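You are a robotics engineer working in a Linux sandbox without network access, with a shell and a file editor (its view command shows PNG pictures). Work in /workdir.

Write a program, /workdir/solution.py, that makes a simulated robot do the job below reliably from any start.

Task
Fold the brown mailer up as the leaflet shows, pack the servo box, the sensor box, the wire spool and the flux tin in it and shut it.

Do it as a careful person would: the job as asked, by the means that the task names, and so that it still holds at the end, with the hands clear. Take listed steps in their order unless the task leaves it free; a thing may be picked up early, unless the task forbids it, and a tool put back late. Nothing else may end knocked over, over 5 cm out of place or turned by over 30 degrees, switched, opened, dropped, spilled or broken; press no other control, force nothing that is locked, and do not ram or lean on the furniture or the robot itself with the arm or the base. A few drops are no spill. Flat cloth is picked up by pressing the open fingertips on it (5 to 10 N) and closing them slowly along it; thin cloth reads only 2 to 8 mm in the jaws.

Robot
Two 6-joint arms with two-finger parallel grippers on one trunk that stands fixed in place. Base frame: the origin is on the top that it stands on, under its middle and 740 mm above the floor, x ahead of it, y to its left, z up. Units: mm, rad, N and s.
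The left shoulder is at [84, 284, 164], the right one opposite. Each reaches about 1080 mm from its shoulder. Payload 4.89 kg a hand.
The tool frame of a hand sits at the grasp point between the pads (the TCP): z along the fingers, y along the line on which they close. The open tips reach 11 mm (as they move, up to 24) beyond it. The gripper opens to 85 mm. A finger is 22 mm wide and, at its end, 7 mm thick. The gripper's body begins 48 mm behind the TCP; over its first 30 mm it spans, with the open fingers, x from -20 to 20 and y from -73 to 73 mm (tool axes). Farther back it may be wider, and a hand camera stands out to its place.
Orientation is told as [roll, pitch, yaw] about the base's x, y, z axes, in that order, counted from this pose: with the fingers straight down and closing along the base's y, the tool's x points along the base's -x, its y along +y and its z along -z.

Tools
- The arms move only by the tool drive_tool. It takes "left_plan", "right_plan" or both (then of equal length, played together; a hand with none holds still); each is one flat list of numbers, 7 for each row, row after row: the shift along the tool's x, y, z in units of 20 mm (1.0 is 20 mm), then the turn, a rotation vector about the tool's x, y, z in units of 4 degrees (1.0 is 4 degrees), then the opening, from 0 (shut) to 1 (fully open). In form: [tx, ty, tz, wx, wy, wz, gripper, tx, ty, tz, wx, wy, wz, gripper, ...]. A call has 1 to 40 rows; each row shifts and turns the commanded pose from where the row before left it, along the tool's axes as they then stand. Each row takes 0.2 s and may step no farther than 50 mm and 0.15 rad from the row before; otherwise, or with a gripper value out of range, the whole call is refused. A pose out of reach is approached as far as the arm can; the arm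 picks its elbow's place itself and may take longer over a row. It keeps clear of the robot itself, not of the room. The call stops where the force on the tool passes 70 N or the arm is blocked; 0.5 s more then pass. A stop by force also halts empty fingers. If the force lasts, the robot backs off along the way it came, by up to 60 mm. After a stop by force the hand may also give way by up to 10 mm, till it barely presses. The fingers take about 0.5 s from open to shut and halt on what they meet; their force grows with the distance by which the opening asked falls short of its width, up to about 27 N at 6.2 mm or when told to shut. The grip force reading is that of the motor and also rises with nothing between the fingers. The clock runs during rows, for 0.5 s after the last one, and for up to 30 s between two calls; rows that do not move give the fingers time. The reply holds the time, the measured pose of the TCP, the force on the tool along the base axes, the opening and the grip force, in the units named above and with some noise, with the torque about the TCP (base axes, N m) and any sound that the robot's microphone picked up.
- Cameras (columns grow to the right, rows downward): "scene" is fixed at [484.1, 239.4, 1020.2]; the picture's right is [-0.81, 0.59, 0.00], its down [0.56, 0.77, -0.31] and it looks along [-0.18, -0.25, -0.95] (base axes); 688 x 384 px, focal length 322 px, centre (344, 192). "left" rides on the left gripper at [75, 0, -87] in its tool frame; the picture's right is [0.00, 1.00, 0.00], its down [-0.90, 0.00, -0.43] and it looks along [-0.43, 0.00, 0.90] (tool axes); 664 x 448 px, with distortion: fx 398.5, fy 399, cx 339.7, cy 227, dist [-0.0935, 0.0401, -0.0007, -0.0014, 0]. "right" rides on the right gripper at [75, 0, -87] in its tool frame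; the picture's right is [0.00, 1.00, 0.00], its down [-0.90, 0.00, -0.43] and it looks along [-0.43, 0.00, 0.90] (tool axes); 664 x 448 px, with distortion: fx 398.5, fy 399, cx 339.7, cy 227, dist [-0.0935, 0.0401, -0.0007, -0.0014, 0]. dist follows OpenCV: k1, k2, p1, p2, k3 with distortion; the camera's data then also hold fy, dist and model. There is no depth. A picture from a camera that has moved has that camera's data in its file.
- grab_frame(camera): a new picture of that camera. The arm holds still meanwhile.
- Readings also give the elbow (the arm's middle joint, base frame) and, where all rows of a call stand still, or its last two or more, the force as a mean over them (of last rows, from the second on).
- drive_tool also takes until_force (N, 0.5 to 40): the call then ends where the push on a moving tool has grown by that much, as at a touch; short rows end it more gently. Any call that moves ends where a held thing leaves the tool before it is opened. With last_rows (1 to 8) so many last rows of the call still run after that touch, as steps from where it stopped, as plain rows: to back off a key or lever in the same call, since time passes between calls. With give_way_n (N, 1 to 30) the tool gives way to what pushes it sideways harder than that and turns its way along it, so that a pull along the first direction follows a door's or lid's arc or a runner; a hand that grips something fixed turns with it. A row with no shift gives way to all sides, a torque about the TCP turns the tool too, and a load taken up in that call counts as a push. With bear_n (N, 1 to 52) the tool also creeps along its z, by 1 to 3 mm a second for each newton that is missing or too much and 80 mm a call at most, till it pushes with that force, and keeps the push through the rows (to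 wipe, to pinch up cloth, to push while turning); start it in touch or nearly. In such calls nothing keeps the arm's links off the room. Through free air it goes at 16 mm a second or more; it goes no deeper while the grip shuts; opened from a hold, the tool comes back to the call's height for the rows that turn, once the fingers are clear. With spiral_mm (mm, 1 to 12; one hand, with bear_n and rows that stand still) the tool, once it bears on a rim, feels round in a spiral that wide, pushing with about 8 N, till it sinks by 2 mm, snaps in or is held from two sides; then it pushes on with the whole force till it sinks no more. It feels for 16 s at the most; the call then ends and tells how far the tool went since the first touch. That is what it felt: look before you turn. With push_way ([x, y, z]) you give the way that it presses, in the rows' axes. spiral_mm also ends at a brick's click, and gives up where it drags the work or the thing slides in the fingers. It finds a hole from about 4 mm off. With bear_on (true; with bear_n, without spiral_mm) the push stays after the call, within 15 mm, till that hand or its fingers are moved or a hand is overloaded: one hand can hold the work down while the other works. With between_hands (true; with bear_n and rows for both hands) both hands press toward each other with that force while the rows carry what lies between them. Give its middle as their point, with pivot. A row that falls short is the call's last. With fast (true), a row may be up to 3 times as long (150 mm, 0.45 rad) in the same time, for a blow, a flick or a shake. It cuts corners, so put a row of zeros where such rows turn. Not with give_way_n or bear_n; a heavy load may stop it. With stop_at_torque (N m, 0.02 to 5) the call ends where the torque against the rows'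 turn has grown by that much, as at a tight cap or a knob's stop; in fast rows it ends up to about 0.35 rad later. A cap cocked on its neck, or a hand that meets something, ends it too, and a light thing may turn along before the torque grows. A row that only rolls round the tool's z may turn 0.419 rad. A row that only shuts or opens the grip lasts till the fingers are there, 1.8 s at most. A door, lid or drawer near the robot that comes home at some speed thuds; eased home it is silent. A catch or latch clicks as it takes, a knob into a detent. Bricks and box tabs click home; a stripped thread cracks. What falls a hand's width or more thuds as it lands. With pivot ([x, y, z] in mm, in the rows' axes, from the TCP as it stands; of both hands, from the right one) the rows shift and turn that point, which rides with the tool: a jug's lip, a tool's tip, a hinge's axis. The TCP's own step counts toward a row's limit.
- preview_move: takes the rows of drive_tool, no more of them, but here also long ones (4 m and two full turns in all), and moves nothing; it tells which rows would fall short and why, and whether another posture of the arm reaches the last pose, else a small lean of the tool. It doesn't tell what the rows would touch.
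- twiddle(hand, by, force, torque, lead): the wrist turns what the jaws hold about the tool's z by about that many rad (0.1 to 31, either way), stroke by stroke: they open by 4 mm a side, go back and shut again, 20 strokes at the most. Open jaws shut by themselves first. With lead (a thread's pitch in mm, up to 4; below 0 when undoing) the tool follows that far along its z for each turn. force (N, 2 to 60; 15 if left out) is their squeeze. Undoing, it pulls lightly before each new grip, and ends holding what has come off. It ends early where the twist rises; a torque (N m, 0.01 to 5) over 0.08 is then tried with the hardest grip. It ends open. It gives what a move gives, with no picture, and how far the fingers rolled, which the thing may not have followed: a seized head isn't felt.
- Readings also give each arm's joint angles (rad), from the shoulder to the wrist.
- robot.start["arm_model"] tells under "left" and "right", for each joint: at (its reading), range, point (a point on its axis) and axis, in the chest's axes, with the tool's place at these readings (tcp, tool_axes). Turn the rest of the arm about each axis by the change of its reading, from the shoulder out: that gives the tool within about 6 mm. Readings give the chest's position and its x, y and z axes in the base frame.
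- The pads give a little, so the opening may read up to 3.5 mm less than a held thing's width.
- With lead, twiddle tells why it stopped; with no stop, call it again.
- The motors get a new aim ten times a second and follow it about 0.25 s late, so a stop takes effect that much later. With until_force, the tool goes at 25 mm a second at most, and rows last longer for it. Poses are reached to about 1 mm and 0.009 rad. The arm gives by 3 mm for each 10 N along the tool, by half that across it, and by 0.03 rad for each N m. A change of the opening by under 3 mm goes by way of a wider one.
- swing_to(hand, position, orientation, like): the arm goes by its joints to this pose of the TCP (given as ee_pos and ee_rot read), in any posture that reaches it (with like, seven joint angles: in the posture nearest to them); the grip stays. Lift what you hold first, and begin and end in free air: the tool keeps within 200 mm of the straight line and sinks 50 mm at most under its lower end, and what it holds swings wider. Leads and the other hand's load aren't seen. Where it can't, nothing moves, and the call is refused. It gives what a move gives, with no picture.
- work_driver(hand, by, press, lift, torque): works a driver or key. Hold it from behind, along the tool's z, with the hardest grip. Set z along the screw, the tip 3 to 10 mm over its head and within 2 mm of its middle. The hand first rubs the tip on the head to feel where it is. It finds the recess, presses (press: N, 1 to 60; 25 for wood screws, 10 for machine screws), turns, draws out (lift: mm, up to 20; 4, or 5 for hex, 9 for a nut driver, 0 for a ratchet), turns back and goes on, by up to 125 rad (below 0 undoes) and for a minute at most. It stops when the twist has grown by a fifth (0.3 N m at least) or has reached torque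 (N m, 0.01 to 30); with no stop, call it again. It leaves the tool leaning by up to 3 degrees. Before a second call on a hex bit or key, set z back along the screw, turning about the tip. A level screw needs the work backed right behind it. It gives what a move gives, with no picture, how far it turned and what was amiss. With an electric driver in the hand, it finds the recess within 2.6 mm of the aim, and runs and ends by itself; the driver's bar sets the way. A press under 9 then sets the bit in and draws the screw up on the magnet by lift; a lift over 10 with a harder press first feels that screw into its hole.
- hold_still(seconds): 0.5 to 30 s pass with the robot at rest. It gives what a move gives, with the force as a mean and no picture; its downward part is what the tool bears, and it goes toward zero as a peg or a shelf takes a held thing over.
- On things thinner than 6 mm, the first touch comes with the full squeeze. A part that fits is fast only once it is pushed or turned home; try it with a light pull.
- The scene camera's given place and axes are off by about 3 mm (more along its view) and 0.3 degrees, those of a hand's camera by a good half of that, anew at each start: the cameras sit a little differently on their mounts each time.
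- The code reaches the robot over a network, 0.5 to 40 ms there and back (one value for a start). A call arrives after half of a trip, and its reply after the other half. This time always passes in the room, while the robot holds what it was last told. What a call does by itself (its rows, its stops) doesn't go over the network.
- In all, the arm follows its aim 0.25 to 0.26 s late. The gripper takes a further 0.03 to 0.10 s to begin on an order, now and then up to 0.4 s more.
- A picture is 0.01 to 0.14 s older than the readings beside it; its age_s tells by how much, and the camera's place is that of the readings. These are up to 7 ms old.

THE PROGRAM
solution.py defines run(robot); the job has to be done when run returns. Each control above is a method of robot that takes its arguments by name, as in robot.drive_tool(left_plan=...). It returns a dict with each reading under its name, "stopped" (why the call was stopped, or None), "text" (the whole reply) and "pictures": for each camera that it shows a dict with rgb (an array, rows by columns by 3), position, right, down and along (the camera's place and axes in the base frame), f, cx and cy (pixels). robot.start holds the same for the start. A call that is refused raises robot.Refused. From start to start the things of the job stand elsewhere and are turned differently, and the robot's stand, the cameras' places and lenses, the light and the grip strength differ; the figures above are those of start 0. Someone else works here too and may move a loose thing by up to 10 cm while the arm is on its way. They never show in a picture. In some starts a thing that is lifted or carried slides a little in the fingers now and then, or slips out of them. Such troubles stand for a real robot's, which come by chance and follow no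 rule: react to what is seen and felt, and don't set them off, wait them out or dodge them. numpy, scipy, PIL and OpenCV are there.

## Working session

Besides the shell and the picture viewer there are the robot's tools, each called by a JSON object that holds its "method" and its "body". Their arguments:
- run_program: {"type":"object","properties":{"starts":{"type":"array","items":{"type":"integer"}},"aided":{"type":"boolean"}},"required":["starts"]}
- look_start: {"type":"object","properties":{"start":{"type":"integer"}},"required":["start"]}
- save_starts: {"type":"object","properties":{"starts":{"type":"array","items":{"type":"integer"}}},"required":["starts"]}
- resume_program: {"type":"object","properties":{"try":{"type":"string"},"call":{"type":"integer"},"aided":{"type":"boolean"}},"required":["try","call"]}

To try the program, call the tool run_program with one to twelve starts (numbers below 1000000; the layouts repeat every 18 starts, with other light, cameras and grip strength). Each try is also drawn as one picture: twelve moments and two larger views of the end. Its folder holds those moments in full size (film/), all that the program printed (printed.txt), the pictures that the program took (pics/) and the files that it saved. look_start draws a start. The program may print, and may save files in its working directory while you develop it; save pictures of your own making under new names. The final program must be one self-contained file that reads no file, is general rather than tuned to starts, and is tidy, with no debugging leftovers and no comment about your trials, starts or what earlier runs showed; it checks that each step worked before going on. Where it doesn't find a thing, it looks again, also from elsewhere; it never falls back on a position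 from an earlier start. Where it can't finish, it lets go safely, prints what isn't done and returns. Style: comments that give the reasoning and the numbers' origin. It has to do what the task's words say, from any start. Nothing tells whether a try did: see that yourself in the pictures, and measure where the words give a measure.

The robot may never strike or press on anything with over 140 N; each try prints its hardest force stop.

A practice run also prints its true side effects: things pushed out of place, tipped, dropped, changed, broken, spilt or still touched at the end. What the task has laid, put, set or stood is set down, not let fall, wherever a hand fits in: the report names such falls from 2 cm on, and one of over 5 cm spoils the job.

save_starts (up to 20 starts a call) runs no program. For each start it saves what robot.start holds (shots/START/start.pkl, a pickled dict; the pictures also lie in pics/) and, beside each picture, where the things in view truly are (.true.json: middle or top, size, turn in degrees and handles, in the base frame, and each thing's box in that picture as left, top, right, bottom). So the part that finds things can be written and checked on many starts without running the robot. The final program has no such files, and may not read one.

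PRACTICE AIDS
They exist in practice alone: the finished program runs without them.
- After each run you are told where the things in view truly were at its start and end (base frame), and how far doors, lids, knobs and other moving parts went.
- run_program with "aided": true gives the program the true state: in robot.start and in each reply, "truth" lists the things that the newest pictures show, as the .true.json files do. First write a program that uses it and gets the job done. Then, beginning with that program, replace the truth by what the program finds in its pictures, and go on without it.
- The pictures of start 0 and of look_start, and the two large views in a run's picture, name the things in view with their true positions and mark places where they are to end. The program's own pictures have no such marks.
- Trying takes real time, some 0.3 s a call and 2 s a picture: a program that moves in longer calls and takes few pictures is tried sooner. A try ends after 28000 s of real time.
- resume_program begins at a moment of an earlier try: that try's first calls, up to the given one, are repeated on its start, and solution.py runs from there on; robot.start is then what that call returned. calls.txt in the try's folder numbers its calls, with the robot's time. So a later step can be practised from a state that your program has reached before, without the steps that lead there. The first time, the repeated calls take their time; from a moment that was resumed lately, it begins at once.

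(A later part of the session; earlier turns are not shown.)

{"method": "run_program", "body": {"starts": [152,161,162,163,164,165,168,170,171,172,176]}}

```text
start 152: the program ran to its end; ended at 1247 s after 811 calls; force stops 0; side effects: none; picture: runs/071_start152/film.png
truly, at the start (base frame, mm): brown mailer middle [13.0, -237.0, 2.0], turned 5.0 degrees; servo box middle [397.0, -625.0, 17.0], turned 28.0 degrees; brown mailer inside top [13.0, -233.0, 3.0], turned 5.0 degrees; sensor box middle [433.0, -483.0, 17.0], turned 18.0 degrees; wire spool middle [479.0, -589.0, 17.0], turned 24.0 degrees; flux tin middle [351.0, -520.0, 17.0], turned 44.0 degrees; mailer leaflet middle [367.0, 27.0, 133.0], turned -37.0 degrees; packing board middle [414.0, -552.0, 4.0], turned 24.0 degrees; brown mailer right inner wall middle [199.0, -222.0, 2.0], turned to 0.0 degrees (shut 90.0, open 0.0)
truly, at the end (base frame, mm): brown mailer middle [452.0, -321.0, 2.0], turned -5.0 degrees; servo box middle [451.0, -337.0, 12.0], turned -5.0 degrees; brown mailer inside top [452.0, -317.0, 3.0], turned -5.0 degrees; sensor box middle [433.0, -483.0, 17.0], turned 18.0 degrees; wire spool middle [479.0, -589.0, 17.0], turned 24.0 degrees; flux tin middle [351.0, -520.0, 17.0], turned 44.0 degrees; brown mailer right lid wing middle [559.0, -278.0, 115.0], turned to 0.2 degrees (shut 90.0, open 0.0); brown mailer lid middle [456.0, -269.0, 114.0], turned to 2.0 degrees (shut 90.0, open 0.0); brown mailer tuck flap middle [455.0, -284.0, 192.0], turned to 24.2 degrees (shut 90.0, open 0.0); brown mailer right wall top middle [541.0, -329.0, 59.0], turned to 92.6 degrees (shut 90.0, open 0.0); brown mailer right outer wall middle [545.0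, -329.0, 31.0], turned to 89.5 degrees (shut 90.0, open 0.0); brown mailer right inner wall middle [538.0, -328.0, 31.0], turned to 86.7 degrees (shut 90.0, open 0.0); brown mailer back wall middle [456.0, -265.0, 31.0], turned to 91.3 degrees (shut 90.0, open 0.0); brown mailer left lid wing middle [353.0, -261.0, 115.0], turned to 2.2 degrees (shut 90.0, open 0.0); brown mailer front wall middle [447.0, -377.0, 30.0], turned to 90.9 degrees (shut 90.0, open 0.0); brown mailer left wall top middle [362.0, -313.0, 59.0], turned to 91.0 degrees (shut 90.0, open 0.0)
truly, parts that move: brown mailer right inner wall turns from 90 (shut) to 0 (open) degrees: 0 at the start, 0 to 109.1 on the way, 86.7 at the end; brown mailer right lid wing turns from 90 (shut) to 0 (open) degrees: 0 at the start, 0 to 0.3 on the way, 0.2 at the end; brown mailer right back ear turns from 90 (shut) to 0 (open) degrees: 0 at the start, -13.8 to 146.5 on the way, 89.5 at the end; brown mailer lid turns from 90 (shut) to 0 (open) degrees: -0 at the start, -51.1 to 17.8 on the way, 2 at the end; brown mailer back wall turns from 90 (shut) to 0 (open) degrees: -0 at the start, -0 to 141.5 on the way, 91.3 at the end; brown mailer right outer wall turns from 90 (shut) to 0 (open) degrees: -0 at the start, -0 to 90.3 on the way, 89.5 at the end; brown mailer right wall top turns from 90 (shut) to 0 (open) degrees: 0 at the start, 0 to 99.1 on the way, 92.6 at the end; brown mailer tuck flap turns from 90 (shut) to 0 (open) degrees: -0 at the start, -0 to 58.4 on the way, 24.2 at the end
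start the tuck flap
start the front wall
fold the front wall
raise the back wall
fold the back wall
(the mailer does not look as it did)
fold the right back ear
fold the right front ear
fold the left back ear
fold the left front ear
raise the left side
roll the left side in
(the left arm would fall short on its way)
(the mailer does not look as it did)
raise the right side
roll the right side in
pack the servo box
(the servo box is not in the fingers)
pack the sensor box
(no hand can take the sensor box into the box)
(no hand can take the sensor box into the box)
(no hand can take the sensor box into the box)
(no hand can take the sensor box into the box)
(no hand can take the sensor box into the box)
(no hand can take the sensor box into the box)
(no hand can take the sensor box into the box)
(no hand can take the sensor box into the box)
(no hand can take the sensor box into the box)
(no hand can take the sensor box into the box)
(no hand can take the sensor box into the box)
(no hand can take the sensor box into the box)
Not finished: the sensor box does not get to its place.
Not packed: sensor box, wire spool, flux tin
The mailer is not known to be shut.

start 161: the program ran to its end; ended at 1241 s after 894 calls; force stops 0; side effects: none; picture: runs/071_start161/film.png
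truly, at the start (base frame, mm): brown mailer middle [253.0, -73.0, 2.0], turned 103.0 degrees; servo box middle [146.0, 293.0, 17.0], turned -83.0 degrees; brown mailer inside top [249.0, -74.0, 3.0], turned 103.0 degrees; sensor box middle [266.0, 209.0, 17.0], turned -93.0 degrees; wire spool middle [151.0, 203.0, 17.0], turned -87.0 degrees; flux tin middle [261.0, 299.0, 17.0], turned -67.0 degrees; brown mailer right front ear middle [310.0, 58.0, 2.0], turned to -0.0 degrees (shut 90.0, open 0.0); brown mailer front wall middle [336.0, -54.0, 2.0], turned to 0.0 degrees (shut 90.0, open 0.0); brown mailer right outer wall middle [226.0, 47.0, 2.0], turned to -0.0 degrees (shut 90.0, open 0.0); packing board middle [208.0, 251.0, 4.0], turned -87.0 degrees; brown mailer right wall top middle [219.0, 78.0, 2.0], turned to 0.0 degrees (shut 90.0, open 0.0); brown mailer right inner wall middle [212.0, 109.0, 2.0], turned to 0.0 degrees (shut 90.0, open 0.0); brown mailer left front ear middle [361.0, -166.0, 2.0], turned to -0.0 degrees (shut 90.0, open 0.0); brown mailer right back ear middle [146.0, 20.0, 2.0], turned to 0.0 degrees (shut 90.0, open 0.0); brown mailer back wall middle [170.0, -92.0, 2.0], turned to -0.0 degrees (shut 90.0, open 0.0); brown mailer left outer wall middle [280.0, -192.0, 2.0], turned to -0.0 degrees (shut 90.0, open 0.0)
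truly, at the end (base frame, mm): brown mailer middle [222.0, -128.0, 2.0], turned 45.0 degrees; brown mailer right wall top middle [286.0, -65.0, 60.0], turned to 88.6 degrees (shut 90.0, open 0.0); brown mailer lid middle [219.0, -126.0, 57.0], turned to 94.2 degrees (shut 90.0, open 0.0); brown mailer right lid wing middle [277.0, -69.0, 36.0], turned to 92.4 degrees (shut 90.0, open 0.0); brown mailer right inner wall middle [283.0, -67.0, 31.0], turned to 90.7 degrees (shut 90.0, open 0.0); brown mailer right outer wall middle [288.0, -62.0, 31.0], turned to 89.5 degrees (shut 90.0, open 0.0); brown mailer right back ear middle [263.0, -42.0, 30.0], turned to 89.5 degrees (shut 90.0, open 0.0); brown mailer back wall middle [181.0, -87.0, 31.0], turned to 88.2 degrees (shut 90.0, open 0.0); brown mailer tuck flap middle [258.0, -165.0, 29.0], turned to 85.1 degrees (shut 90.0, open 0.0); brown mailer front wall middle [261.0, -168.0, 30.0], turned to 90.1 degrees (shut 90.0, open 0.0); brown mailer left wall top middle [158.0, -192.0, 59.0], turned to 93.4 degrees (shut 90.0, open 0.0); brown mailer left lid wing middle [162.0, -182.0, 36.0], turned to 93.8 degrees (shut 90.0, open 0.0); brown mailer left inner wall middle [160.0, -189.0, 31.0], turned to 85.8 degrees (shut 90.0, open 0.0); brown mailer left back ear middle [135.0, -168.0, 30.0], turned to 89.5 degrees (shut 90.0, open 0.0); brown mailer left outer wall middle [155.0, -194.0, 31.0], turned to 89.5 degrees (shut 90.0, open 0.0); packing board middle [208.0, 251.0, 4.0], turned -87.0 degrees
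truly, parts that move: brown mailer right front ear turns from 90 (shut) to 0 (open) degrees: -0 at the start, -26.3 to 149 on the way, 89.5 at the end; brown mailer front wall turns from 90 (shut) to 0 (open) degrees: 0 at the start, 0 to 145.8 on the way, 90.1 at the end; brown mailer right outer wall turns from 90 (shut) to 0 (open) degrees: -0 at the start, -0 to 90.4 on the way, 89.5 at the end; brown mailer right wall top turns from 90 (shut) to 0 (open) degrees: 0 at the start, 0 to 98.8 on the way, 88.6 at the end; brown mailer right inner wall turns from 90 (shut) to 0 (open) degrees: 0 at the start, 0 to 109.8 on the way, 90.7 at the end; brown mailer left front ear turns from 90 (shut) to 0 (open) degrees: -0 at the start, -26.3 to 146.7 on the way, 89.5 at the end; brown mailer right back ear turns from 90 (shut) to 0 (open) degrees: 0 at the start, -10 to 147.6 on the way, 89.5 at the end; brown mailer back wall turns from 90 (shut) to 0 (open) degrees: -0 at the start, -0.1 to 139.6 on the way, 88.2 at the end
start the front wall
fold the front wall
start the tuck flap
raise the back wall
fold the back wall
fold the left back ear
fold the left front ear
fold the right back ear
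fold the right front ear
raise the right side
roll the right side in
raise the left side
roll the left side in
pack the servo box
pack the sensor box
pack the wire spool
pack the flux tin
fold the right wing
fold the left wing
bend the tuck flap
tuck the lid in
see that the lid stays down
The mailer is folded, packed and shut.

start 162: the program ran to its end; ended at 1228 s after 859 calls; force stops 0; side effects: none; picture: runs/071_start162/film.png
truly, at the start (base frame, mm): brown mailer middle [306.0, -88.0, 2.0], turned 73.0 degrees; servo box middle [228.0, 219.0, 17.0], turned 17.0 degrees; brown mailer inside top [302.0, -87.0, 3.0], turned 73.0 degrees; sensor box middle [289.0, 351.0, 17.0], turned 7.0 degrees; wire spool middle [315.0, 239.0, 17.0], turned 13.0 degrees; flux tin middle [201.0, 331.0, 17.0], turned 33.0 degrees; packing board middle [258.0, 287.0, 4.0], turned 13.0 degrees; brown mailer right front ear middle [420.0, -3.0, 2.0], turned to -0.0 degrees (shut 90.0, open 0.0); brown mailer front wall middle [387.0, -113.0, 2.0], turned to 0.0 degrees (shut 90.0, open 0.0); brown mailer right outer wall middle [342.0, 29.0, 2.0], turned to -0.0 degrees (shut 90.0, open 0.0); brown mailer right wall top middle [351.0, 60.0, 2.0], turned to 0.0 degrees (shut 90.0, open 0.0); brown mailer right inner wall middle [361.0, 91.0, 2.0], turned to 0.0 degrees (shut 90.0, open 0.0); brown mailer right back ear middle [259.0, 47.0, 2.0], turned to 0.0 degrees (shut 90.0, open 0.0); brown mailer left front ear middle [352.0, -222.0, 2.0], turned to -0.0 degrees (shut 90.0, open 0.0); brown mailer back wall middle [224.0, -62.0, 2.0], turned to -0.0 degrees (shut 90.0, open 0.0); brown mailer left outer wall middle [269.0, -205.0, 2.0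], turned to -0.0 degrees (shut 90.0, open 0.0)
truly, at the end (base frame, mm): brown mailer middle [250.0, -28.0, 2.0], turned 12.0 degrees; brown mailer left wall top middle [162.0, -47.0, 59.0], turned to 92.7 degrees (shut 90.0, open 0.0); brown mailer left outer wall middle [158.0, -48.0, 31.0], turned to 89.5 degrees (shut 90.0, open 0.0); brown mailer left lid wing middle [171.0, -45.0, 36.0], turned to 92.9 degrees (shut 90.0, open 0.0); brown mailer left inner wall middle [165.0, -46.0, 31.0], turned to 86.6 degrees (shut 90.0, open 0.0); brown mailer lid middle [250.0, -27.0, 57.0], turned to 91.1 degrees (shut 90.0, open 0.0); brown mailer front wall middle [262.0, -83.0, 30.0], turned to 89.0 degrees (shut 90.0, open 0.0); brown mailer tuck flap middle [261.0, -80.0, 29.0], turned to 88.4 degrees (shut 90.0, open 0.0); brown mailer right wall top middle [338.0, -8.0, 59.0], turned to 93.4 degrees (shut 90.0, open 0.0); brown mailer back wall middle [238.0, 27.0, 31.0], turned to 91.3 degrees (shut 90.0, open 0.0); mailer leaflet middle [-183.0, -99.0, 133.0], turned 84.0 degrees; brown mailer right lid wing middle [328.0, -10.0, 36.0], turned to 94.6 degrees (shut 90.0, open 0.0); brown mailer right outer wall middle [341.0, -8.0, 31.0], turned to 89.5 degrees (shut 90.0, open 0.0); brown mailer right inner wall middle [334.0, -9.0, 31.0], turned to 85.9 degrees (shut 90.0, open 0.0); packing board middle [258.0, 287.0, 4.0], turned 13.0 degrees
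truly, parts that move: brown mailer right front ear turns from 90 (shut) to 0 (open) degrees: -0 at the start, -13.2 to 149.7 on the way, 89.5 at the end; brown mailer front wall turns from 90 (shut) to 0 (open) degrees: 0 at the start, 0 to 147 on the way, 89 at the end; brown mailer right outer wall turns from 90 (shut) to 0 (open) degrees: -0 at the start, -0 to 90.4 on the way, 89.5 at the end; brown mailer right wall top turns from 90 (shut) to 0 (open) degrees: 0 at the start, 0 to 99.1 on the way, 93.4 at the end; brown mailer right inner wall turns from 90 (shut) to 0 (open) degrees: 0 at the start, 0 to 109.8 on the way, 85.9 at the end; brown mailer right back ear turns from 90 (shut) to 0 (open) degrees: 0 at the start, -10 to 147 on the way, 89.5 at the end; brown mailer left front ear turns from 90 (shut) to 0 (open) degrees: -0 at the start, -28 to 157.8 on the way, 89.5 at the end; brown mailer back wall turns from 90 (shut) to 0 (open) degrees: -0 at the start, -0 to 139.6 on the way, 91.3 at the end
start the front wall
fold the front wall
start the tuck flap
raise the back wall
fold the back wall
fold the right back ear
fold the right front ear
fold the left front ear
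fold the left back ear
(the mailer does not look as it did)
raise the left side
roll the left side in
raise the right side
roll the right side in
pack the servo box
pack the sensor box
pack the wire spool
pack the flux tin
fold the right wing
fold the left wing
bend the tuck flap
tuck the lid in
see that the lid stays down
The mailer is folded, packed and shut.

start 163: the program ran to its end; ended at 1304 s after 944 calls; force stops 0; side effects: none; picture: runs/071_start163/film.png
truly, at the start (base frame, mm): brown mailer middle [32.0, -217.0, 2.0], turned -38.0 degrees; servo box middle [443.0, -481.0, 17.0], turned 131.0 degrees; brown mailer inside top [34.0, -214.0, 3.0], turned -38.0 degrees; sensor box middle [297.0, -478.0, 17.0], turned 121.0 degrees; wire spool middle [389.0, -409.0, 17.0], turned 127.0 degrees; flux tin middle [351.0, -550.0, 17.0], turned 147.0 degrees; mailer leaflet middle [367.0, 54.0, 133.0], turned -42.0 degrees; brown mailer right lid wing middle [218.0, -147.0, 2.0], turned to 0.0 degrees (shut 90.0, open 0.0); packing board middle [368.0, -481.0, 4.0], turned 127.0 degrees; brown mailer tuck flap middle [186.0, -21.0, 2.0], turned to -0.0 degrees (shut 90.0, open 0.0)
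truly, at the end (base frame, mm): brown mailer middle [563.0, -255.0, 2.0], turned 172.0 degrees; brown mailer right wall top middle [474.0, -242.0, 59.0], turned to 93.1 degrees (shut 90.0, open 0.0); brown mailer right outer wall middle [471.0, -242.0, 31.0], turned to 89.5 degrees (shut 90.0, open 0.0); brown mailer right lid wing middle [483.0, -248.0, 36.0], turned to 93.8 degrees (shut 90.0, open 0.0); brown mailer right inner wall middle [478.0, -243.0, 31.0], turned to 86.2 degrees (shut 90.0, open 0.0); brown mailer right back ear middle [469.0, -275.0, 31.0], turned to 89.5 degrees (shut 90.0, open 0.0); mailer leaflet middle [367.0, 54.0, 133.0], turned -42.0 degrees; brown mailer lid middle [563.0, -260.0, 57.0], turned to 95.5 degrees (shut 90.0, open 0.0); brown mailer back wall middle [555.0, -313.0, 31.0], turned to 86.9 degrees (shut 90.0, open 0.0); brown mailer front wall middle [572.0, -199.0, 30.0], turned to 90.1 degrees (shut 90.0, open 0.0); brown mailer tuck flap middle [571.0, -204.0, 29.0], turned to 83.6 degrees (shut 90.0, open 0.0); brown mailer left wall top middle [653.0, -268.0, 60.0], turned to 91.0 degrees (shut 90.0, open 0.0); brown mailer left inner wall middle [649.0, -268.0, 31.0], turned to 88.3 degrees (shut 90.0, open 0.0); brown mailer left back ear middle [648.0, -301.0, 31.0], turned to 89.5 degrees (shut 90.0, open 0.0); brown mailer left outer wall middle [656.0, -269.0, 31.0], turned to 89.5 degrees (shut 90.0, open 0.0); packing board middle [368.0, -481.0, 4.0], turned 127.0 degrees
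truly, parts that move: brown mailer right lid wing turns from 90 (shut) to 0 (open) degrees: 0 at the start, 0 to 158.2 on the way, 93.8 at the end; brown mailer tuck flap turns from 90 (shut) to 0 (open) degrees: -0 at the start, -0 to 112 on the way, 83.6 at the end; brown mailer left lid wing turns from 90 (shut) to 0 (open) degrees: 0 at the start, 0 to 156.7 on the way, 92.9 at the end; brown mailer lid turns from 90 (shut) to 0 (open) degrees: -0 at the start, -42.3 to 95.5 on the way, 95.5 at the end; brown mailer left back ear turns from 90 (shut) to 0 (open) degrees: 0 at the start, -8.3 to 155.6 on the way, 89.5 at the end; brown mailer back wall turns from 90 (shut) to 0 (open) degrees: -0 at the start, -0.1 to 138.8 on the way, 86.9 at the end; brown mailer right back ear turns from 90 (shut) to 0 (open) degrees: 0 at the start, -8.3 to 148.9 on the way, 89.5 at the end; brown mailer right outer wall turns from 90 (shut) to 0 (open) degrees: -0 at the start, -0 to 90.5 on the way, 89.5 at the end
start the front wall
fold the front wall
start the tuck flap
raise the back wall
fold the back wall
fold the right back ear
fold the right front ear
fold the left back ear
(no hand gets to where it could look)
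fold the left front ear
raise the left side
roll the left side in
raise the right side
roll the right side in
pack the servo box
pack the sensor box
pack the wire spool
pack the flux tin
fold the left wing
fold the right wing
bend the tuck flap
tuck the lid in
see that the lid stays down
The mailer is folded, packed and shut.

start 164: the program ran to its end; ended at 1202 s after 845 calls; force stops 0; side effects: none; picture: runs/071_start164/film.png
truly, at the start (base frame, mm): brown mailer middle [323.0, -148.0, 2.0], turned 96.0 degrees; servo box middle [182.0, 310.0, 17.0], turned -95.0 degrees; brown mailer inside top [319.0, -148.0, 3.0], turned 96.0 degrees; sensor box middle [282.0, 203.0, 17.0], turned -105.0 degrees; wire spool middle [168.0, 221.0, 17.0], turned -99.0 degrees; flux tin middle [296.0, 292.0, 17.0], turned -79.0 degrees; packing board middle [234.0, 256.0, 4.0], turned -99.0 degrees; brown mailer right front ear middle [395.0, -26.0, 2.0], turned to -0.0 degrees (shut 90.0, open 0.0); brown mailer front wall middle [408.0, -140.0, 2.0], turned to -0.0 degrees (shut 90.0, open 0.0); brown mailer left front ear middle [418.0, -254.0, 2.0], turned to -0.0 degrees (shut 90.0, open 0.0); brown mailer right outer wall middle [311.0, -26.0, 2.0], turned to -0.0 degrees (shut 90.0, open 0.0); brown mailer right wall top middle [308.0, 6.0, 2.0], turned to 0.0 degrees (shut 90.0, open 0.0); brown mailer right inner wall middle [305.0, 38.0, 2.0], turned to 0.0 degrees (shut 90.0, open 0.0)
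truly, at the end (base frame, mm): brown mailer middle [327.0, -181.0, 2.0], turned -19.0 degrees; brown mailer left wall top middle [242.0, -153.0, 59.0], turned to 92.6 degrees (shut 90.0, open 0.0); brown mailer left front ear middle [231.0, -184.0, 31.0], turned to 89.5 degrees (shut 90.0, open 0.0); brown mailer left outer wall middle [239.0, -152.0, 31.0], turned to 89.5 degrees (shut 90.0, open 0.0); brown mailer left lid wing middle [252.0, -154.0, 36.0], turned to 94.4 degrees (shut 90.0, open 0.0); brown mailer left inner wall middle [245.0, -154.0, 31.0], turned to 86.7 degrees (shut 90.0, open 0.0); brown mailer lid middle [328.0, -179.0, 57.0], turned to 93.0 degrees (shut 90.0, open 0.0); brown mailer front wall middle [309.0, -237.0, 30.0], turned to 86.6 degrees (shut 90.0, open 0.0); brown mailer tuck flap middle [310.0, -232.0, 29.0], turned to 86.3 degrees (shut 90.0, open 0.0); brown mailer right wall top middle [413.0, -210.0, 60.0], turned to 90.2 degrees (shut 90.0, open 0.0); brown mailer back wall middle [345.0, -128.0, 31.0], turned to 89.4 degrees (shut 90.0, open 0.0); brown mailer right lid wing middle [404.0, -205.0, 36.0], turned to 94.0 degrees (shut 90.0, open 0.0); brown mailer right inner wall middle [409.0, -209.0, 31.0], turned to 89.1 degrees (shut 90.0, open 0.0); brown mailer right outer wall middle [416.0, -211.0, 31.0], turned to 89.5 degrees (shut 90.0, open 0.0); brown mailer right front ear middle [402.0, -242.0, 31.0], turned to 89.5 degrees (shut 90.0, open 0.0); mailer leaflet middle [-176.0, -100.0, 133.0], turned 89.0 degrees
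truly, parts that move: brown mailer right front ear turns from 90 (shut) to 0 (open) degrees: -0 at the start, -26.6 to 152.1 on the way, 89.5 at the end; brown mailer front wall turns from 90 (shut) to 0 (open) degrees: -0 at the start, -0 to 145.9 on the way, 86.6 at the end; brown mailer left front ear turns from 90 (shut) to 0 (open) degrees: -0 at the start, -26.6 to 147.3 on the way, 89.5 at the end; brown mailer right outer wall turns from 90 (shut) to 0 (open) degrees: -0 at the start, -0 to 90.4 on the way, 89.5 at the end; brown mailer right wall top turns from 90 (shut) to 0 (open) degrees: 0 at the start, 0 to 99 on the way, 90.2 at the end; brown mailer right inner wall turns from 90 (shut) to 0 (open) degrees: 0 at the start, 0 to 108.4 on the way, 89.1 at the end; brown mailer right back ear turns from 90 (shut) to 0 (open) degrees: 0 at the start, -13.1 to 149.1 on the way, 89.5 at the end; brown mailer back wall turns from 90 (shut) to 0 (open) degrees: -0 at the start, -0.1 to 141.1 on the way, 89.4 at the end
start the front wall
fold the front wall
start the tuck flap
raise the back wall
fold the back wall
fold the left back ear
fold the left front ear
fold the right back ear
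fold the right front ear
raise the right side
roll the right side in
(the left arm would fall short on its way)
raise the left side
roll the left side in
pack the servo box
pack the sensor box
(the sensor box is not in the fingers)
pack the wire spool
pack the flux tin
fold the right wing
fold the left wing
bend the tuck flap
tuck the lid in
see that the lid stays down
The mailer is folded, packed and shut.

start 165: the program ran to its end; ended at 1252 s after 931 calls; force stops 0; side effects: none; picture: runs/071_start165/film.png
truly, at the start (base frame, mm): brown mailer middle [302.0, -85.0, 2.0], turned 120.0 degrees; servo box middle [269.0, 204.0, 17.0], turned 36.0 degrees; brown mailer inside top [298.0, -87.0, 3.0], turned 120.0 degrees; sensor box middle [284.0, 350.0, 17.0], turned 26.0 degrees; wire spool middle [345.0, 252.0, 17.0], turned 32.0 degrees; flux tin middle [208.0, 301.0, 17.0], turned 52.0 degrees; packing board middle [275.0, 279.0, 4.0], turned 32.0 degrees; brown mailer left front ear middle [432.0, -142.0, 2.0], turned to -0.0 degrees (shut 90.0, open 0.0); brown mailer front wall middle [375.0, -42.0, 2.0], turned to 0.0 degrees (shut 90.0, open 0.0); brown mailer left outer wall middle [363.0, -190.0, 2.0], turned to -0.0 degrees (shut 90.0, open 0.0); brown mailer right front ear middle [317.0, 57.0, 2.0], turned to -0.0 degrees (shut 90.0, open 0.0); brown mailer left wall top middle [379.0, -218.0, 2.0], turned to 0.0 degrees (shut 90.0, open 0.0); brown mailer left inner wall middle [395.0, -246.0, 2.0], turned to 0.0 degrees (shut 90.0, open 0.0)
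truly, at the end (base frame, mm): brown mailer lid middle [250.0, -11.0, 57.0], turned to 92.6 degrees (shut 90.0, open 0.0); brown mailer left wall top middle [295.0, -90.0, 60.0], turned to 88.3 degrees (shut 90.0, open 0.0); brown mailer right wall top middle [209.0, 69.0, 60.0], turned to 88.7 degrees (shut 90.0, open 0.0); brown mailer front wall middle [301.0, 16.0, 30.0], turned to 90.3 degrees (shut 90.0, open 0.0); brown mailer tuck flap middle [299.0, 15.0, 29.0], turned to 86.8 degrees (shut 90.0, open 0.0); brown mailer back wall middle [202.0, -37.0, 31.0], turned to 89.8 degrees (shut 90.0, open 0.0); brown mailer left lid wing middle [288.0, -82.0, 36.0], turned to 95.1 degrees (shut 90.0, open 0.0); brown mailer right lid wing middle [212.0, 60.0, 36.0], turned to 93.4 degrees (shut 90.0, open 0.0); brown mailer left outer wall middle [296.0, -93.0, 31.0], turned to 89.5 degrees (shut 90.0, open 0.0); brown mailer left inner wall middle [293.0, -86.0, 31.0], turned to 90.9 degrees (shut 90.0, open 0.0); brown mailer right inner wall middle [211.0, 66.0, 31.0], turned to 90.6 degrees (shut 90.0, open 0.0); brown mailer right outer wall middle [207.0, 72.0, 31.0], turned to 89.5 degrees (shut 90.0, open 0.0); brown mailer left back ear middle [267.0, -105.0, 29.0], turned to 89.5 degrees (shut 90.0, open 0.0); brown mailer right back ear middle [181.0, 54.0, 29.0], turned to 89.5 degrees (shut 90.0, open 0.0); packing board middle [275.0, 279.0, 4.0], turned 32.0 degrees
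truly, parts that move: brown mailer left front ear turns from 90 (shut) to 0 (open) degrees: -0 at the start, -27.9 to 148.1 on the way, 89.5 at the end; brown mailer front wall turns from 90 (shut) to 0 (open) degrees: 0 at the start, 0 to 146.8 on the way, 90.3 at the end; brown mailer left outer wall turns from 90 (shut) to 0 (open) degrees: -0 at the start, -0 to 90.4 on the way, 89.5 at the end; brown mailer right front ear turns from 90 (shut) to 0 (open) degrees: -0 at the start, -27.9 to 148.8 on the way, 89.5 at the end; brown mailer left wall top turns from 90 (shut) to 0 (open) degrees: 0 at the start, -0.1 to 98.9 on the way, 88.3 at the end; brown mailer left inner wall turns from 90 (shut) to 0 (open) degrees: 0 at the start, 0 to 109.5 on the way, 90.9 at the end; brown mailer right inner wall turns from 90 (shut) to 0 (open) degrees: 0 at the start, 0 to 109.7 on the way, 90.6 at the end; brown mailer right wall top turns from 90 (shut) to 0 (open) degrees: 0 at the start, 0 to 98.8 on the way, 88.7 at the end
start the front wall
(the mailer does not look as it did)
fold the front wall
start the tuck flap
raise the back wall
fold the back wall
fold the left back ear
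fold the right back ear
fold the right front ear
fold the left front ear
raise the left side
roll the left side in
raise the right side
roll the right side in
pack the servo box
pack the sensor box
pack the wire spool
pack the flux tin
fold the right wing
fold the left wing
bend the tuck flap
tuck the lid in
see that the lid stays down
The mailer is folded, packed and shut.

start 168: the program ran to its end; ended at 1187 s after 863 calls; force stops 0; side effects: none; picture: runs/071_start168/film.png
truly, at the start (base frame, mm): brown mailer middle [213.0, -89.0, 2.0], turned 70.0 degrees; servo box middle [183.0, 296.0, 17.0], turned -7.0 degrees; brown mailer inside top [209.0, -88.0, 3.0], turned 70.0 degrees; sensor box middle [293.0, 392.0, 17.0], turned -17.0 degrees; wire spool middle [271.0, 279.0, 17.0], turned -11.0 degrees; flux tin middle [205.0, 409.0, 17.0], turned 9.0 degrees; packing board middle [238.0, 346.0, 4.0], turned -11.0 degrees; brown mailer right front ear middle [332.0, -11.0, 2.0], turned to -0.0 degrees (shut 90.0, open 0.0); brown mailer right inner wall middle [278.0, 85.0, 2.0], turned to 0.0 degrees (shut 90.0, open 0.0); brown mailer right wall top middle [267.0, 56.0, 2.0], turned to 0.0 degrees (shut 90.0, open 0.0); brown mailer right outer wall middle [256.0, 25.0, 2.0], turned to -0.0 degrees (shut 90.0, open 0.0); brown mailer front wall middle [293.0, -119.0, 2.0], turned to 0.0 degrees (shut 90.0, open 0.0); brown mailer right back ear middle [174.0, 47.0, 2.0], turned to 0.0 degrees (shut 90.0, open 0.0); brown mailer left front ear middle [252.0, -226.0, 2.0], turned to -0.0 degrees (shut 90.0, open 0.0); brown mailer right lid wing middle [89.0, 67.0, 2.0], turned to 0.0 degrees (shut 90.0, open 0.0);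 brown mailer back wall middle [133.0, -60.0, 2.0], turned to -0.0 degrees (shut 90.0, open 0.0)
truly, at the end (base frame, mm): brown mailer middle [204.0, -101.0, 2.0], turned -125.0 degrees; brown mailer left wall top middle [257.0, -27.0, 59.0], turned to 91.5 degrees (shut 90.0, open 0.0); brown mailer lid middle [208.0, -103.0, 57.0], turned to 94.9 degrees (shut 90.0, open 0.0); brown mailer left lid wing middle [254.0, -37.0, 36.0], turned to 93.7 degrees (shut 90.0, open 0.0); brown mailer right wall top middle [152.0, -174.0, 59.0], turned to 93.5 degrees (shut 90.0, open 0.0); brown mailer left back ear middle [283.0, -46.0, 30.0], turned to 89.5 degrees (shut 90.0, open 0.0); brown mailer left inner wall middle [254.0, -30.0, 31.0], turned to 87.8 degrees (shut 90.0, open 0.0); brown mailer left outer wall middle [258.0, -25.0, 31.0], turned to 89.5 degrees (shut 90.0, open 0.0); brown mailer back wall middle [251.0, -134.0, 31.0], turned to 87.5 degrees (shut 90.0, open 0.0); brown mailer right lid wing middle [160.0, -169.0, 36.0], turned to 92.9 degrees (shut 90.0, open 0.0); brown mailer right outer wall middle [150.0, -177.0, 31.0], turned to 89.5 degrees (shut 90.0, open 0.0); brown mailer right inner wall middle [154.0, -171.0, 31.0], turned to 85.8 degrees (shut 90.0, open 0.0); brown mailer tuck flap middle [162.0, -71.0, 29.0], turned to 84.2 degrees (shut 90.0, open 0.0); brown mailer front wall middle [158.0, -68.0, 30.0], turned to 89.8 degrees (shut 90.0, open 0.0); brown mailer right back ear middle [179.0, -193.0, 30.0], turned to 89.5 degrees (shut 90.0, open 0.0); mailer leaflet middle [-230.0, -136.0, 133.0], turned 97.0 degrees
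truly, parts that move: brown mailer right front ear turns from 90 (shut) to 0 (open) degrees: -0 at the start, -27.9 to 149.1 on the way, 89.5 at the end; brown mailer right inner wall turns from 90 (shut) to 0 (open) degrees: 0 at the start, 0 to 107.8 on the way, 85.8 at the end; brown mailer right wall top turns from 90 (shut) to 0 (open) degrees: 0 at the start, 0 to 99.2 on the way, 93.5 at the end; brown mailer right outer wall turns from 90 (shut) to 0 (open) degrees: -0 at the start, -0 to 90.3 on the way, 89.5 at the end; brown mailer front wall turns from 90 (shut) to 0 (open) degrees: 0 at the start, 0 to 146.7 on the way, 89.8 at the end; brown mailer right back ear turns from 90 (shut) to 0 (open) degrees: 0 at the start, -10.2 to 148.8 on the way, 89.5 at the end; brown mailer left front ear turns from 90 (shut) to 0 (open) degrees: -0 at the start, -27.9 to 149.8 on the way, 89.5 at the end; brown mailer right lid wing turns from 90 (shut) to 0 (open) degrees: 0 at the start, 0 to 156.5 on the way, 92.9 at the end
start the front wall
fold the front wall
start the tuck flap
raise the back wall
fold the back wall
fold the right back ear
fold the left back ear
fold the right front ear
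fold the left front ear
raise the left side
roll the left side in
raise the right side
roll the right side in
pack the servo box
pack the sensor box
(the sensor box is not in the fingers)
pack the wire spool
pack the flux tin
fold the right wing
fold the left wing
bend the tuck flap
tuck the lid in
see that the lid stays down
The mailer is folded, packed and shut.

start 170: the program ran to its end; ended at 1435 s after 1040 calls; force stops 0; side effects: none; picture: runs/071_start170/film.png
truly, at the start (base frame, mm): brown mailer middle [13.0, -237.0, 2.0], turned 5.0 degrees; servo box middle [397.0, -625.0, 17.0], turned 28.0 degrees; brown mailer inside top [13.0, -233.0, 3.0], turned 5.0 degrees; sensor box middle [433.0, -483.0, 17.0], turned 18.0 degrees; wire spool middle [479.0, -589.0, 17.0], turned 24.0 degrees; flux tin middle [351.0, -520.0, 17.0], turned 44.0 degrees; mailer leaflet middle [367.0, 27.0, 133.0], turned -37.0 degrees; packing board middle [414.0, -552.0, 4.0], turned 24.0 degrees; brown mailer right inner wall middle [199.0, -222.0, 2.0], turned to 0.0 degrees (shut 90.0, open 0.0); brown mailer right wall top middle [167.0, -224.0, 2.0], turned to 0.0 degrees (shut 90.0, open 0.0); brown mailer right back ear middle [121.0, -144.0, 2.0], turned to 0.0 degrees (shut 90.0, open 0.0); brown mailer right lid wing middle [102.0, -59.0, 2.0], turned to 0.0 degrees (shut 90.0, open 0.0); brown mailer right front ear middle [134.0, -311.0, 2.0], turned to -0.0 degrees (shut 90.0, open 0.0); brown mailer right outer wall middle [135.0, -227.0, 2.0], turned to -0.0 degrees (shut 90.0, open 0.0)
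truly, at the end (base frame, mm): brown mailer middle [429.0, -266.0, 2.0], turned -18.0 degrees; packing board middle [414.0, -552.0, 4.0], turned 24.0 degrees; brown mailer front wall middle [412.0, -320.0, 30.0], turned to 90.0 degrees (shut 90.0, open 0.0); brown mailer tuck flap middle [414.0, -315.0, 29.0], turned to 83.1 degrees (shut 90.0, open 0.0); brown mailer left wall top middle [344.0, -238.0, 59.0], turned to 92.6 degrees (shut 90.0, open 0.0); brown mailer right wall top middle [515.0, -294.0, 59.0], turned to 94.6 degrees (shut 90.0, open 0.0); brown mailer right inner wall middle [512.0, -292.0, 30.0], turned to 84.6 degrees (shut 90.0, open 0.0); brown mailer right outer wall middle [518.0, -295.0, 31.0], turned to 89.5 degrees (shut 90.0, open 0.0); brown mailer lid middle [431.0, -261.0, 57.0], turned to 95.9 degrees (shut 90.0, open 0.0); brown mailer left lid wing middle [354.0, -236.0, 36.0], turned to 94.3 degrees (shut 90.0, open 0.0); brown mailer left back ear middle [354.0, -206.0, 31.0], turned to 89.5 degrees (shut 90.0, open 0.0); brown mailer left outer wall middle [340.0, -237.0, 31.0], turned to 89.5 degrees (shut 90.0, open 0.0); brown mailer left inner wall middle [347.0, -239.0, 31.0], turned to 86.7 degrees (shut 90.0, open 0.0); brown mailer right back ear middle [525.0, -262.0, 31.0], turned to 89.5 degrees (shut 90.0, open 0.0); brown mailer back wall middle [447.0, -210.0, 31.0], turned to 86.4 degrees (shut 90.0, open 0.0); mailer leaflet middle [372.0, 30.0, 133.0], turned -36.0 degrees
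truly, parts that move: brown mailer right inner wall turns from 90 (shut) to 0 (open) degrees: 0 at the start, 0 to 99.1 on the way, 84.6 at the end; brown mailer right wall top turns from 90 (shut) to 0 (open) degrees: 0 at the start, 0 to 99.1 on the way, 94.6 at the end; brown mailer right back ear turns from 90 (shut) to 0 (open) degrees: 0 at the start, -9.5 to 147 on the way, 89.5 at the end; brown mailer right lid wing turns from 90 (shut) to 0 (open) degrees: 0 at the start, 0 to 158.6 on the way, 94.4 at the end; brown mailer right front ear turns from 90 (shut) to 0 (open) degrees: -0 at the start, -15.3 to 146.5 on the way, 89.5 at the end; brown mailer right outer wall turns from 90 (shut) to 0 (open) degrees: -0 at the start, -0 to 90.3 on the way, 89.5 at the end; brown mailer lid turns from 90 (shut) to 0 (open) degrees: -0 at the start, -48.1 to 96 on the way, 95.9 at the end; brown mailer back wall turns from 90 (shut) to 0 (open) degrees: -0 at the start, -0.1 to 139.4 on the way, 86.4 at the end
start the tuck flap
start the front wall
fold the front wall
raise the back wall
fold the back wall
fold the right back ear
fold the right front ear
fold the left back ear
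fold the left front ear
raise the left side
roll the left side in
raise the right side
roll the right side in
pack the servo box
pack the sensor box
pack the wire spool
(the right arm was stopped: stopped in row 9 (right hand): the held thing left the tool; the commanded pose is now the measured one)
(the right arm was stopped: stopped in row 4 (right hand): the held thing left the tool; the commanded pose is now the measured one)
pack the flux tin
(the flux tin is not in the fingers)
fold the right wing
fold the left wing
bend the tuck flap
tuck the lid in
see that the lid stays down
The mailer is folded, packed and shut.

start 171: the program ran to its end; ended at 1137 s after 831 calls; force stops 0; side effects: none; picture: runs/071_start171/film.png
truly, at the start (base frame, mm): brown mailer middle [252.0, -144.0, 2.0], turned 57.0 degrees; servo box middle [146.0, 192.0, 17.0], turned 101.0 degrees; brown mailer inside top [249.0, -142.0, 3.0], turned 57.0 degrees; wire spool middle [135.0, 281.0, 17.0], turned 97.0 degrees; flux tin middle [32.0, 177.0, 17.0], turned 117.0 degrees; brown mailer right front ear middle [385.0, -93.0, 2.0], turned to -0.0 degrees (shut 90.0, open 0.0); brown mailer right inner wall middle [353.0, 13.0, 2.0], turned to 0.0 degrees (shut 90.0, open 0.0); brown mailer right wall top middle [336.0, -13.0, 2.0], turned to 0.0 degrees (shut 90.0, open 0.0); brown mailer right outer wall middle [319.0, -41.0, 2.0], turned to -0.0 degrees (shut 90.0, open 0.0); brown mailer front wall middle [324.0, -190.0, 2.0], turned to 0.0 degrees (shut 90.0, open 0.0)
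truly, at the end (base frame, mm): brown mailer middle [282.0, -85.0, 2.0], turned -43.0 degrees; brown mailer right wall top middle [347.0, -147.0, 59.0], turned to 91.9 degrees (shut 90.0, open 0.0); brown mailer lid middle [282.0, -84.0, 57.0], turned to 91.7 degrees (shut 90.0, open 0.0); brown mailer left wall top middle [216.0, -23.0, 60.0], turned to 89.9 degrees (shut 90.0, open 0.0); brown mailer right lid wing middle [341.0, -140.0, 36.0], turned to 93.5 degrees (shut 90.0, open 0.0); brown mailer right outer wall middle [350.0, -149.0, 31.0], turned to 89.5 degrees (shut 90.0, open 0.0); brown mailer right inner wall middle [344.0, -144.0, 31.0], turned to 87.4 degrees (shut 90.0, open 0.0); brown mailer front wall middle [242.0, -126.0, 30.0], turned to 89.2 degrees (shut 90.0, open 0.0); brown mailer tuck flap middle [245.0, -124.0, 29.0], turned to 87.7 degrees (shut 90.0, open 0.0); brown mailer left lid wing middle [224.0, -29.0, 36.0], turned to 94.2 degrees (shut 90.0, open 0.0); brown mailer back wall middle [320.0, -44.0, 31.0], turned to 90.6 degrees (shut 90.0, open 0.0); brown mailer left inner wall middle [219.0, -26.0, 31.0], turned to 89.4 degrees (shut 90.0, open 0.0); brown mailer left outer wall middle [214.0, -21.0, 31.0], turned to 89.5 degrees (shut 90.0, open 0.0)
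truly, parts that move: brown mailer right front ear turns from 90 (shut) to 0 (open) degrees: -0 at the start, -26.7 to 148.1 on the way, 89.5 at the end; brown mailer right inner wall turns from 90 (shut) to 0 (open) degrees: 0 at the start, 0 to 109.6 on the way, 87.4 at the end; brown mailer right wall top turns from 90 (shut) to 0 (open) degrees: 0 at the start, -0.9 to 99 on the way, 91.9 at the end; brown mailer right outer wall turns from 90 (shut) to 0 (open) degrees: -0 at the start, -0.1 to 90.4 on the way, 89.5 at the end; brown mailer front wall turns from 90 (shut) to 0 (open) degrees: 0 at the start, 0 to 145.9 on the way, 89.2 at the end; brown mailer right back ear turns from 90 (shut) to 0 (open) degrees: 0 at the start, -12.2 to 149.8 on the way, 89.5 at the end; brown mailer back wall turns from 90 (shut) to 0 (open) degrees: -0 at the start, -0.1 to 140.7 on the way, 90.6 at the end; brown mailer right lid wing turns from 90 (shut) to 0 (open) degrees: 0 at the start, 0 to 156.9 on the way, 93.5 at the end
start the front wall
fold the front wall
start the tuck flap
raise the back wall
fold the back wall
fold the left back ear
fold the left front ear
fold the right back ear
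fold the right front ear
raise the right side
roll the right side in
raise the left side
roll the left side in
pack the servo box
pack the sensor box
pack the wire spool
pack the flux tin
fold the left wing
fold the right wing
bend the tuck flap
tuck the lid in
see that the lid stays down
The mailer is folded, packed and shut.

start 172: the program ran to its end; ended at 1196 s after 804 calls; force stops 0; side effects: none; picture: runs/071_start172/film.png
truly, at the start (base frame, mm): brown mailer middle [21.0, -196.0, 2.0], turned -24.0 degrees; servo box middle [506.0, -485.0, 17.0], turned 91.0 degrees; brown mailer inside top [22.0, -192.0, 3.0], turned -24.0 degrees; sensor box middle [397.0, -389.0, 17.0], turned 81.0 degrees; wire spool middle [512.0, -395.0, 17.0], turned 87.0 degrees; flux tin middle [391.0, -479.0, 17.0], turned 107.0 degrees; mailer leaflet middle [341.0, 66.0, 133.0], turned -41.0 degrees; packing board middle [449.0, -437.0, 4.0], turned 87.0 degrees; brown mailer right lid wing middle [184.0, -81.0, 2.0], turned to 0.0 degrees (shut 90.0, open 0.0); brown mailer right back ear middle [160.0, -165.0, 2.0], turned to 0.0 degrees (shut 90.0, open 0.0); brown mailer right inner wall middle [192.0, -271.0, 2.0], turned to 0.0 degrees (shut 90.0, open 0.0); brown mailer right wall top middle [163.0, -258.0, 2.0], turned to 0.0 degrees (shut 90.0, open 0.0); brown mailer tuck flap middle [121.0, 33.0, 2.0], turned to -0.0 degrees (shut 90.0, open 0.0)
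truly, at the end (base frame, mm): brown mailer middle [238.0, -138.0, 2.0], turned -25.0 degrees; brown mailer left wall top middle [157.0, -100.0, 59.0], turned to 92.3 degrees (shut 90.0, open 0.0); brown mailer lid middle [238.0, -138.0, 57.0], turned to 91.1 degrees (shut 90.0, open 0.0); brown mailer left lid wing middle [166.0, -104.0, 36.0], turned to 94.9 degrees (shut 90.0, open 0.0); brown mailer left inner wall middle [160.0, -102.0, 31.0], turned to 87.0 degrees (shut 90.0, open 0.0); brown mailer left outer wall middle [153.0, -99.0, 31.0], turned to 89.5 degrees (shut 90.0, open 0.0); brown mailer back wall middle [262.0, -88.0, 31.0], turned to 91.3 degrees (shut 90.0, open 0.0); brown mailer front wall middle [214.0, -190.0, 30.0], turned to 89.0 degrees (shut 90.0, open 0.0); brown mailer tuck flap middle [216.0, -187.0, 29.0], turned to 88.5 degrees (shut 90.0, open 0.0); brown mailer right wall top middle [320.0, -176.0, 59.0], turned to 93.5 degrees (shut 90.0, open 0.0); brown mailer right outer wall middle [323.0, -178.0, 31.0], turned to 89.5 degrees (shut 90.0, open 0.0); brown mailer right lid wing middle [313.0, -172.0, 36.0], turned to 90.8 degrees (shut 90.0, open 0.0); brown mailer right inner wall middle [317.0, -175.0, 31.0], turned to 85.8 degrees (shut 90.0, open 0.0); mailer leaflet middle [341.0, 66.0, 133.0], turned -41.0 degrees; packing board middle [449.0, -437.0, 4.0], turned 87.0 degrees
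truly, parts that move: brown mailer right lid wing turns from 90 (shut) to 0 (open) degrees: 0 at the start, 0 to 153.1 on the way, 90.8 at the end; brown mailer right back ear turns from 90 (shut) to 0 (open) degrees: 0 at the start, -8 to 150 on the way, 89.5 at the end; brown mailer right inner wall turns from 90 (shut) to 0 (open) degrees: 0 at the start, 0 to 108.6 on the way, 85.8 at the end; brown mailer right wall top turns from 90 (shut) to 0 (open) degrees: 0 at the start, 0 to 99 on the way, 93.5 at the end; brown mailer tuck flap turns from 90 (shut) to 0 (open) degrees: -0 at the start, -0 to 113.3 on the way, 88.5 at the end; brown mailer right outer wall turns from 90 (shut) to 0 (open) degrees: -0 at the start, -0 to 90.4 on the way, 89.5 at the end; brown mailer right front ear turns from 90 (shut) to 0 (open) degrees: -0 at the start, -12.8 to 151.3 on the way, 89.5 at the end; brown mailer back wall turns from 90 (shut) to 0 (open) degrees: -0 at the start, -0 to 138.7 on the way, 91.3 at the end
start the front wall
fold the front wall
start the tuck flap
raise the back wall
fold the back wall
fold the right back ear
fold the right front ear
fold the left back ear
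fold the left front ear
raise the left side
roll the left side in
raise the right side
roll the right side in
pack the servo box
pack the sensor box
pack the wire spool
pack the flux tin
fold the left wing
fold the right wing
bend the tuck flap
tuck the lid in
see that the lid stays down
The mailer is folded, packed and shut.

start 176: the program ran to its end; ended at 1412 s after 997 calls; force stops 1, the hardest at 70 N; side effects: none; picture: runs/071_start176/film.png
truly, at the start (base frame, mm): brown mailer middle [56.0, -205.0, 2.0], turned -65.0 degrees; servo box middle [420.0, -596.0, 17.0], turned 77.0 degrees; brown mailer inside top [60.0, -203.0, 3.0], turned -65.0 degrees; sensor box middle [336.0, -476.0, 17.0], turned 67.0 degrees; wire spool middle [446.0, -510.0, 17.0], turned 73.0 degrees; flux tin middle [310.0, -562.0, 17.0], turned 93.0 degrees; mailer leaflet middle [361.0, 45.0, 133.0], turned -56.0 degrees; brown mailer tuck flap middle [282.0, -99.0, 2.0], turned to -0.0 degrees (shut 90.0, open 0.0); brown mailer lid middle [210.0, -133.0, 2.0], turned to -0.0 degrees (shut 90.0, open 0.0); brown mailer right lid wing middle [254.0, -226.0, 2.0], turned to 0.0 degrees (shut 90.0, open 0.0); brown mailer left lid wing middle [167.0, -39.0, 2.0], turned to 0.0 degrees (shut 90.0, open 0.0); packing board middle [376.0, -535.0, 4.0], turned 73.0 degrees
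truly, at the end (base frame, mm): brown mailer middle [-245.0, -69.0, 2.0], turned -114.0 degrees; servo box middle [-262.0, -62.0, 12.0], turned -114.0 degrees; brown mailer inside top [-241.0, -71.0, 3.0], turned -114.0 degrees; sensor box middle [-216.0, -79.0, 12.0], turned 67.0 degrees; flux tin middle [-267.0, -116.0, 12.0], turned 180.0 degrees; brown mailer left wall top middle [-208.0, 14.0, 60.0], turned to 88.6 degrees (shut 90.0, open 0.0); brown mailer left outer wall middle [-207.0, 17.0, 31.0], turned to 89.5 degrees (shut 90.0, open 0.0); brown mailer left lid wing middle [-210.0, 4.0, 36.0], turned to 93.0 degrees (shut 90.0, open 0.0); brown mailer left inner wall middle [-210.0, 10.0, 31.0], turned to 90.7 degrees (shut 90.0, open 0.0); brown mailer lid middle [-242.0, -70.0, 57.0], turned to 93.6 degrees (shut 90.0, open 0.0); brown mailer right wall top middle [-281.0, -152.0, 59.0], turned to 91.3 degrees (shut 90.0, open 0.0); brown mailer tuck flap middle [-293.0, -48.0, 29.0], turned to 85.7 degrees (shut 90.0, open 0.0); brown mailer back wall middle [-192.0, -92.0, 31.0], turned to 88.7 degrees (shut 90.0, open 0.0); brown mailer front wall middle [-296.0, -47.0, 30.0], turned to 90.0 degrees (shut 90.0, open 0.0); brown mailer right lid wing middle [-274.0, -144.0, 36.0], turned to 94.6 degrees (shut 90.0, open 0.0); brown mailer right inner wall middle [-279.0, -148.0, 31.0], turned to 88.0 degrees (shut 90.0, open 0.0)
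truly, parts that move: brown mailer tuck flap turns from 90 (shut) to 0 (open) degrees: -0 at the start, -0 to 113.4 on the way, 85.7 at the end; brown mailer lid turns from 90 (shut) to 0 (open) degrees: -0 at the start, -52.3 to 93.7 on the way, 93.6 at the end; brown mailer right lid wing turns from 90 (shut) to 0 (open) degrees: 0 at the start, 0 to 159 on the way, 94.6 at the end; brown mailer left lid wing turns from 90 (shut) to 0 (open) degrees: 0 at the start, 0 to 156.6 on the way, 93 at the end; brown mailer right back ear turns from 90 (shut) to 0 (open) degrees: 0 at the start, -13.9 to 147 on the way, 89.5 at the end; brown mailer right inner wall turns from 90 (shut) to 0 (open) degrees: 0 at the start, 0 to 109.9 on the way, 88 at the end; brown mailer right wall top turns from 90 (shut) to 0 (open) degrees: 0 at the start, -0.1 to 99 on the way, 91.3 at the end; brown mailer right outer wall turns from 90 (shut) to 0 (open) degrees: -0 at the start, -0 to 90.4 on the way, 89.5 at the end
start the front wall
fold the front wall
start the tuck flap
raise the back wall
fold the back wall
(the right arm was stopped: stopped in row 19 (left hand): the force on the tool passed its limit at 70 N (the readings are from after the stop); the commanded pose is now the measured one)
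fold the back wall
fold the right front ear
fold the right back ear
fold the left front ear
fold the left back ear
raise the right side
roll the right side in
raise the left side
roll the left side in
pack the servo box
pack the sensor box
(the right arm was stopped: stopped in row 3 (right hand): the held thing left the tool; the commanded pose is now the measured one)
pack the wire spool
pack the flux tin
fold the right wing
fold the left wing
bend the tuck flap
tuck the lid in
see that the lid stays down
The mailer is folded, packed and shut.
```

```bash
cd /workdir && timeout 200 python3 dev/sheet.py 071 | tail -11; cmp solution.py dev/solution_071.py && echo same; grep -nE "truth|open\(|pickle|imwrite|\.save\(" solution.py
```

```text
/workdir/runs/071_start152 755_right.png [0.9, 0.66, 0.89, 0.88]
/workdir/runs/071_start161 880_right.png [0.78, 0.74, 0.56, 0.86]
/workdir/runs/071_start162 797_left.png [0.9, 0.91, 0.72, 0.85]
/workdir/runs/071_start163 924_right.png [0.56, 0.68, 0.54, 0.87]
/workdir/runs/071_start164 822_left.png [0.81, 0.79, 0.58, 0.89]
/workdir/runs/071_start165 911_left.png [0.81, 0.68, 0.62, 0.89]
/workdir/runs/071_start168 845_right.png [0.82, 0.69, 0.57, 0.93]
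/workdir/runs/071_start170 1026_right.png [0.88, 0.89, 0.62, 0.91]
/workdir/runs/071_start171 815_left.png [0.83, 0.8, 0.84, 0.87]
/workdir/runs/071_start172 786_left.png [0.9, 0.74, 0.73, 0.85]
/workdir/runs/071_start176 961_right.png [0.88, 0.62, 0.5, 0.8]
same
```

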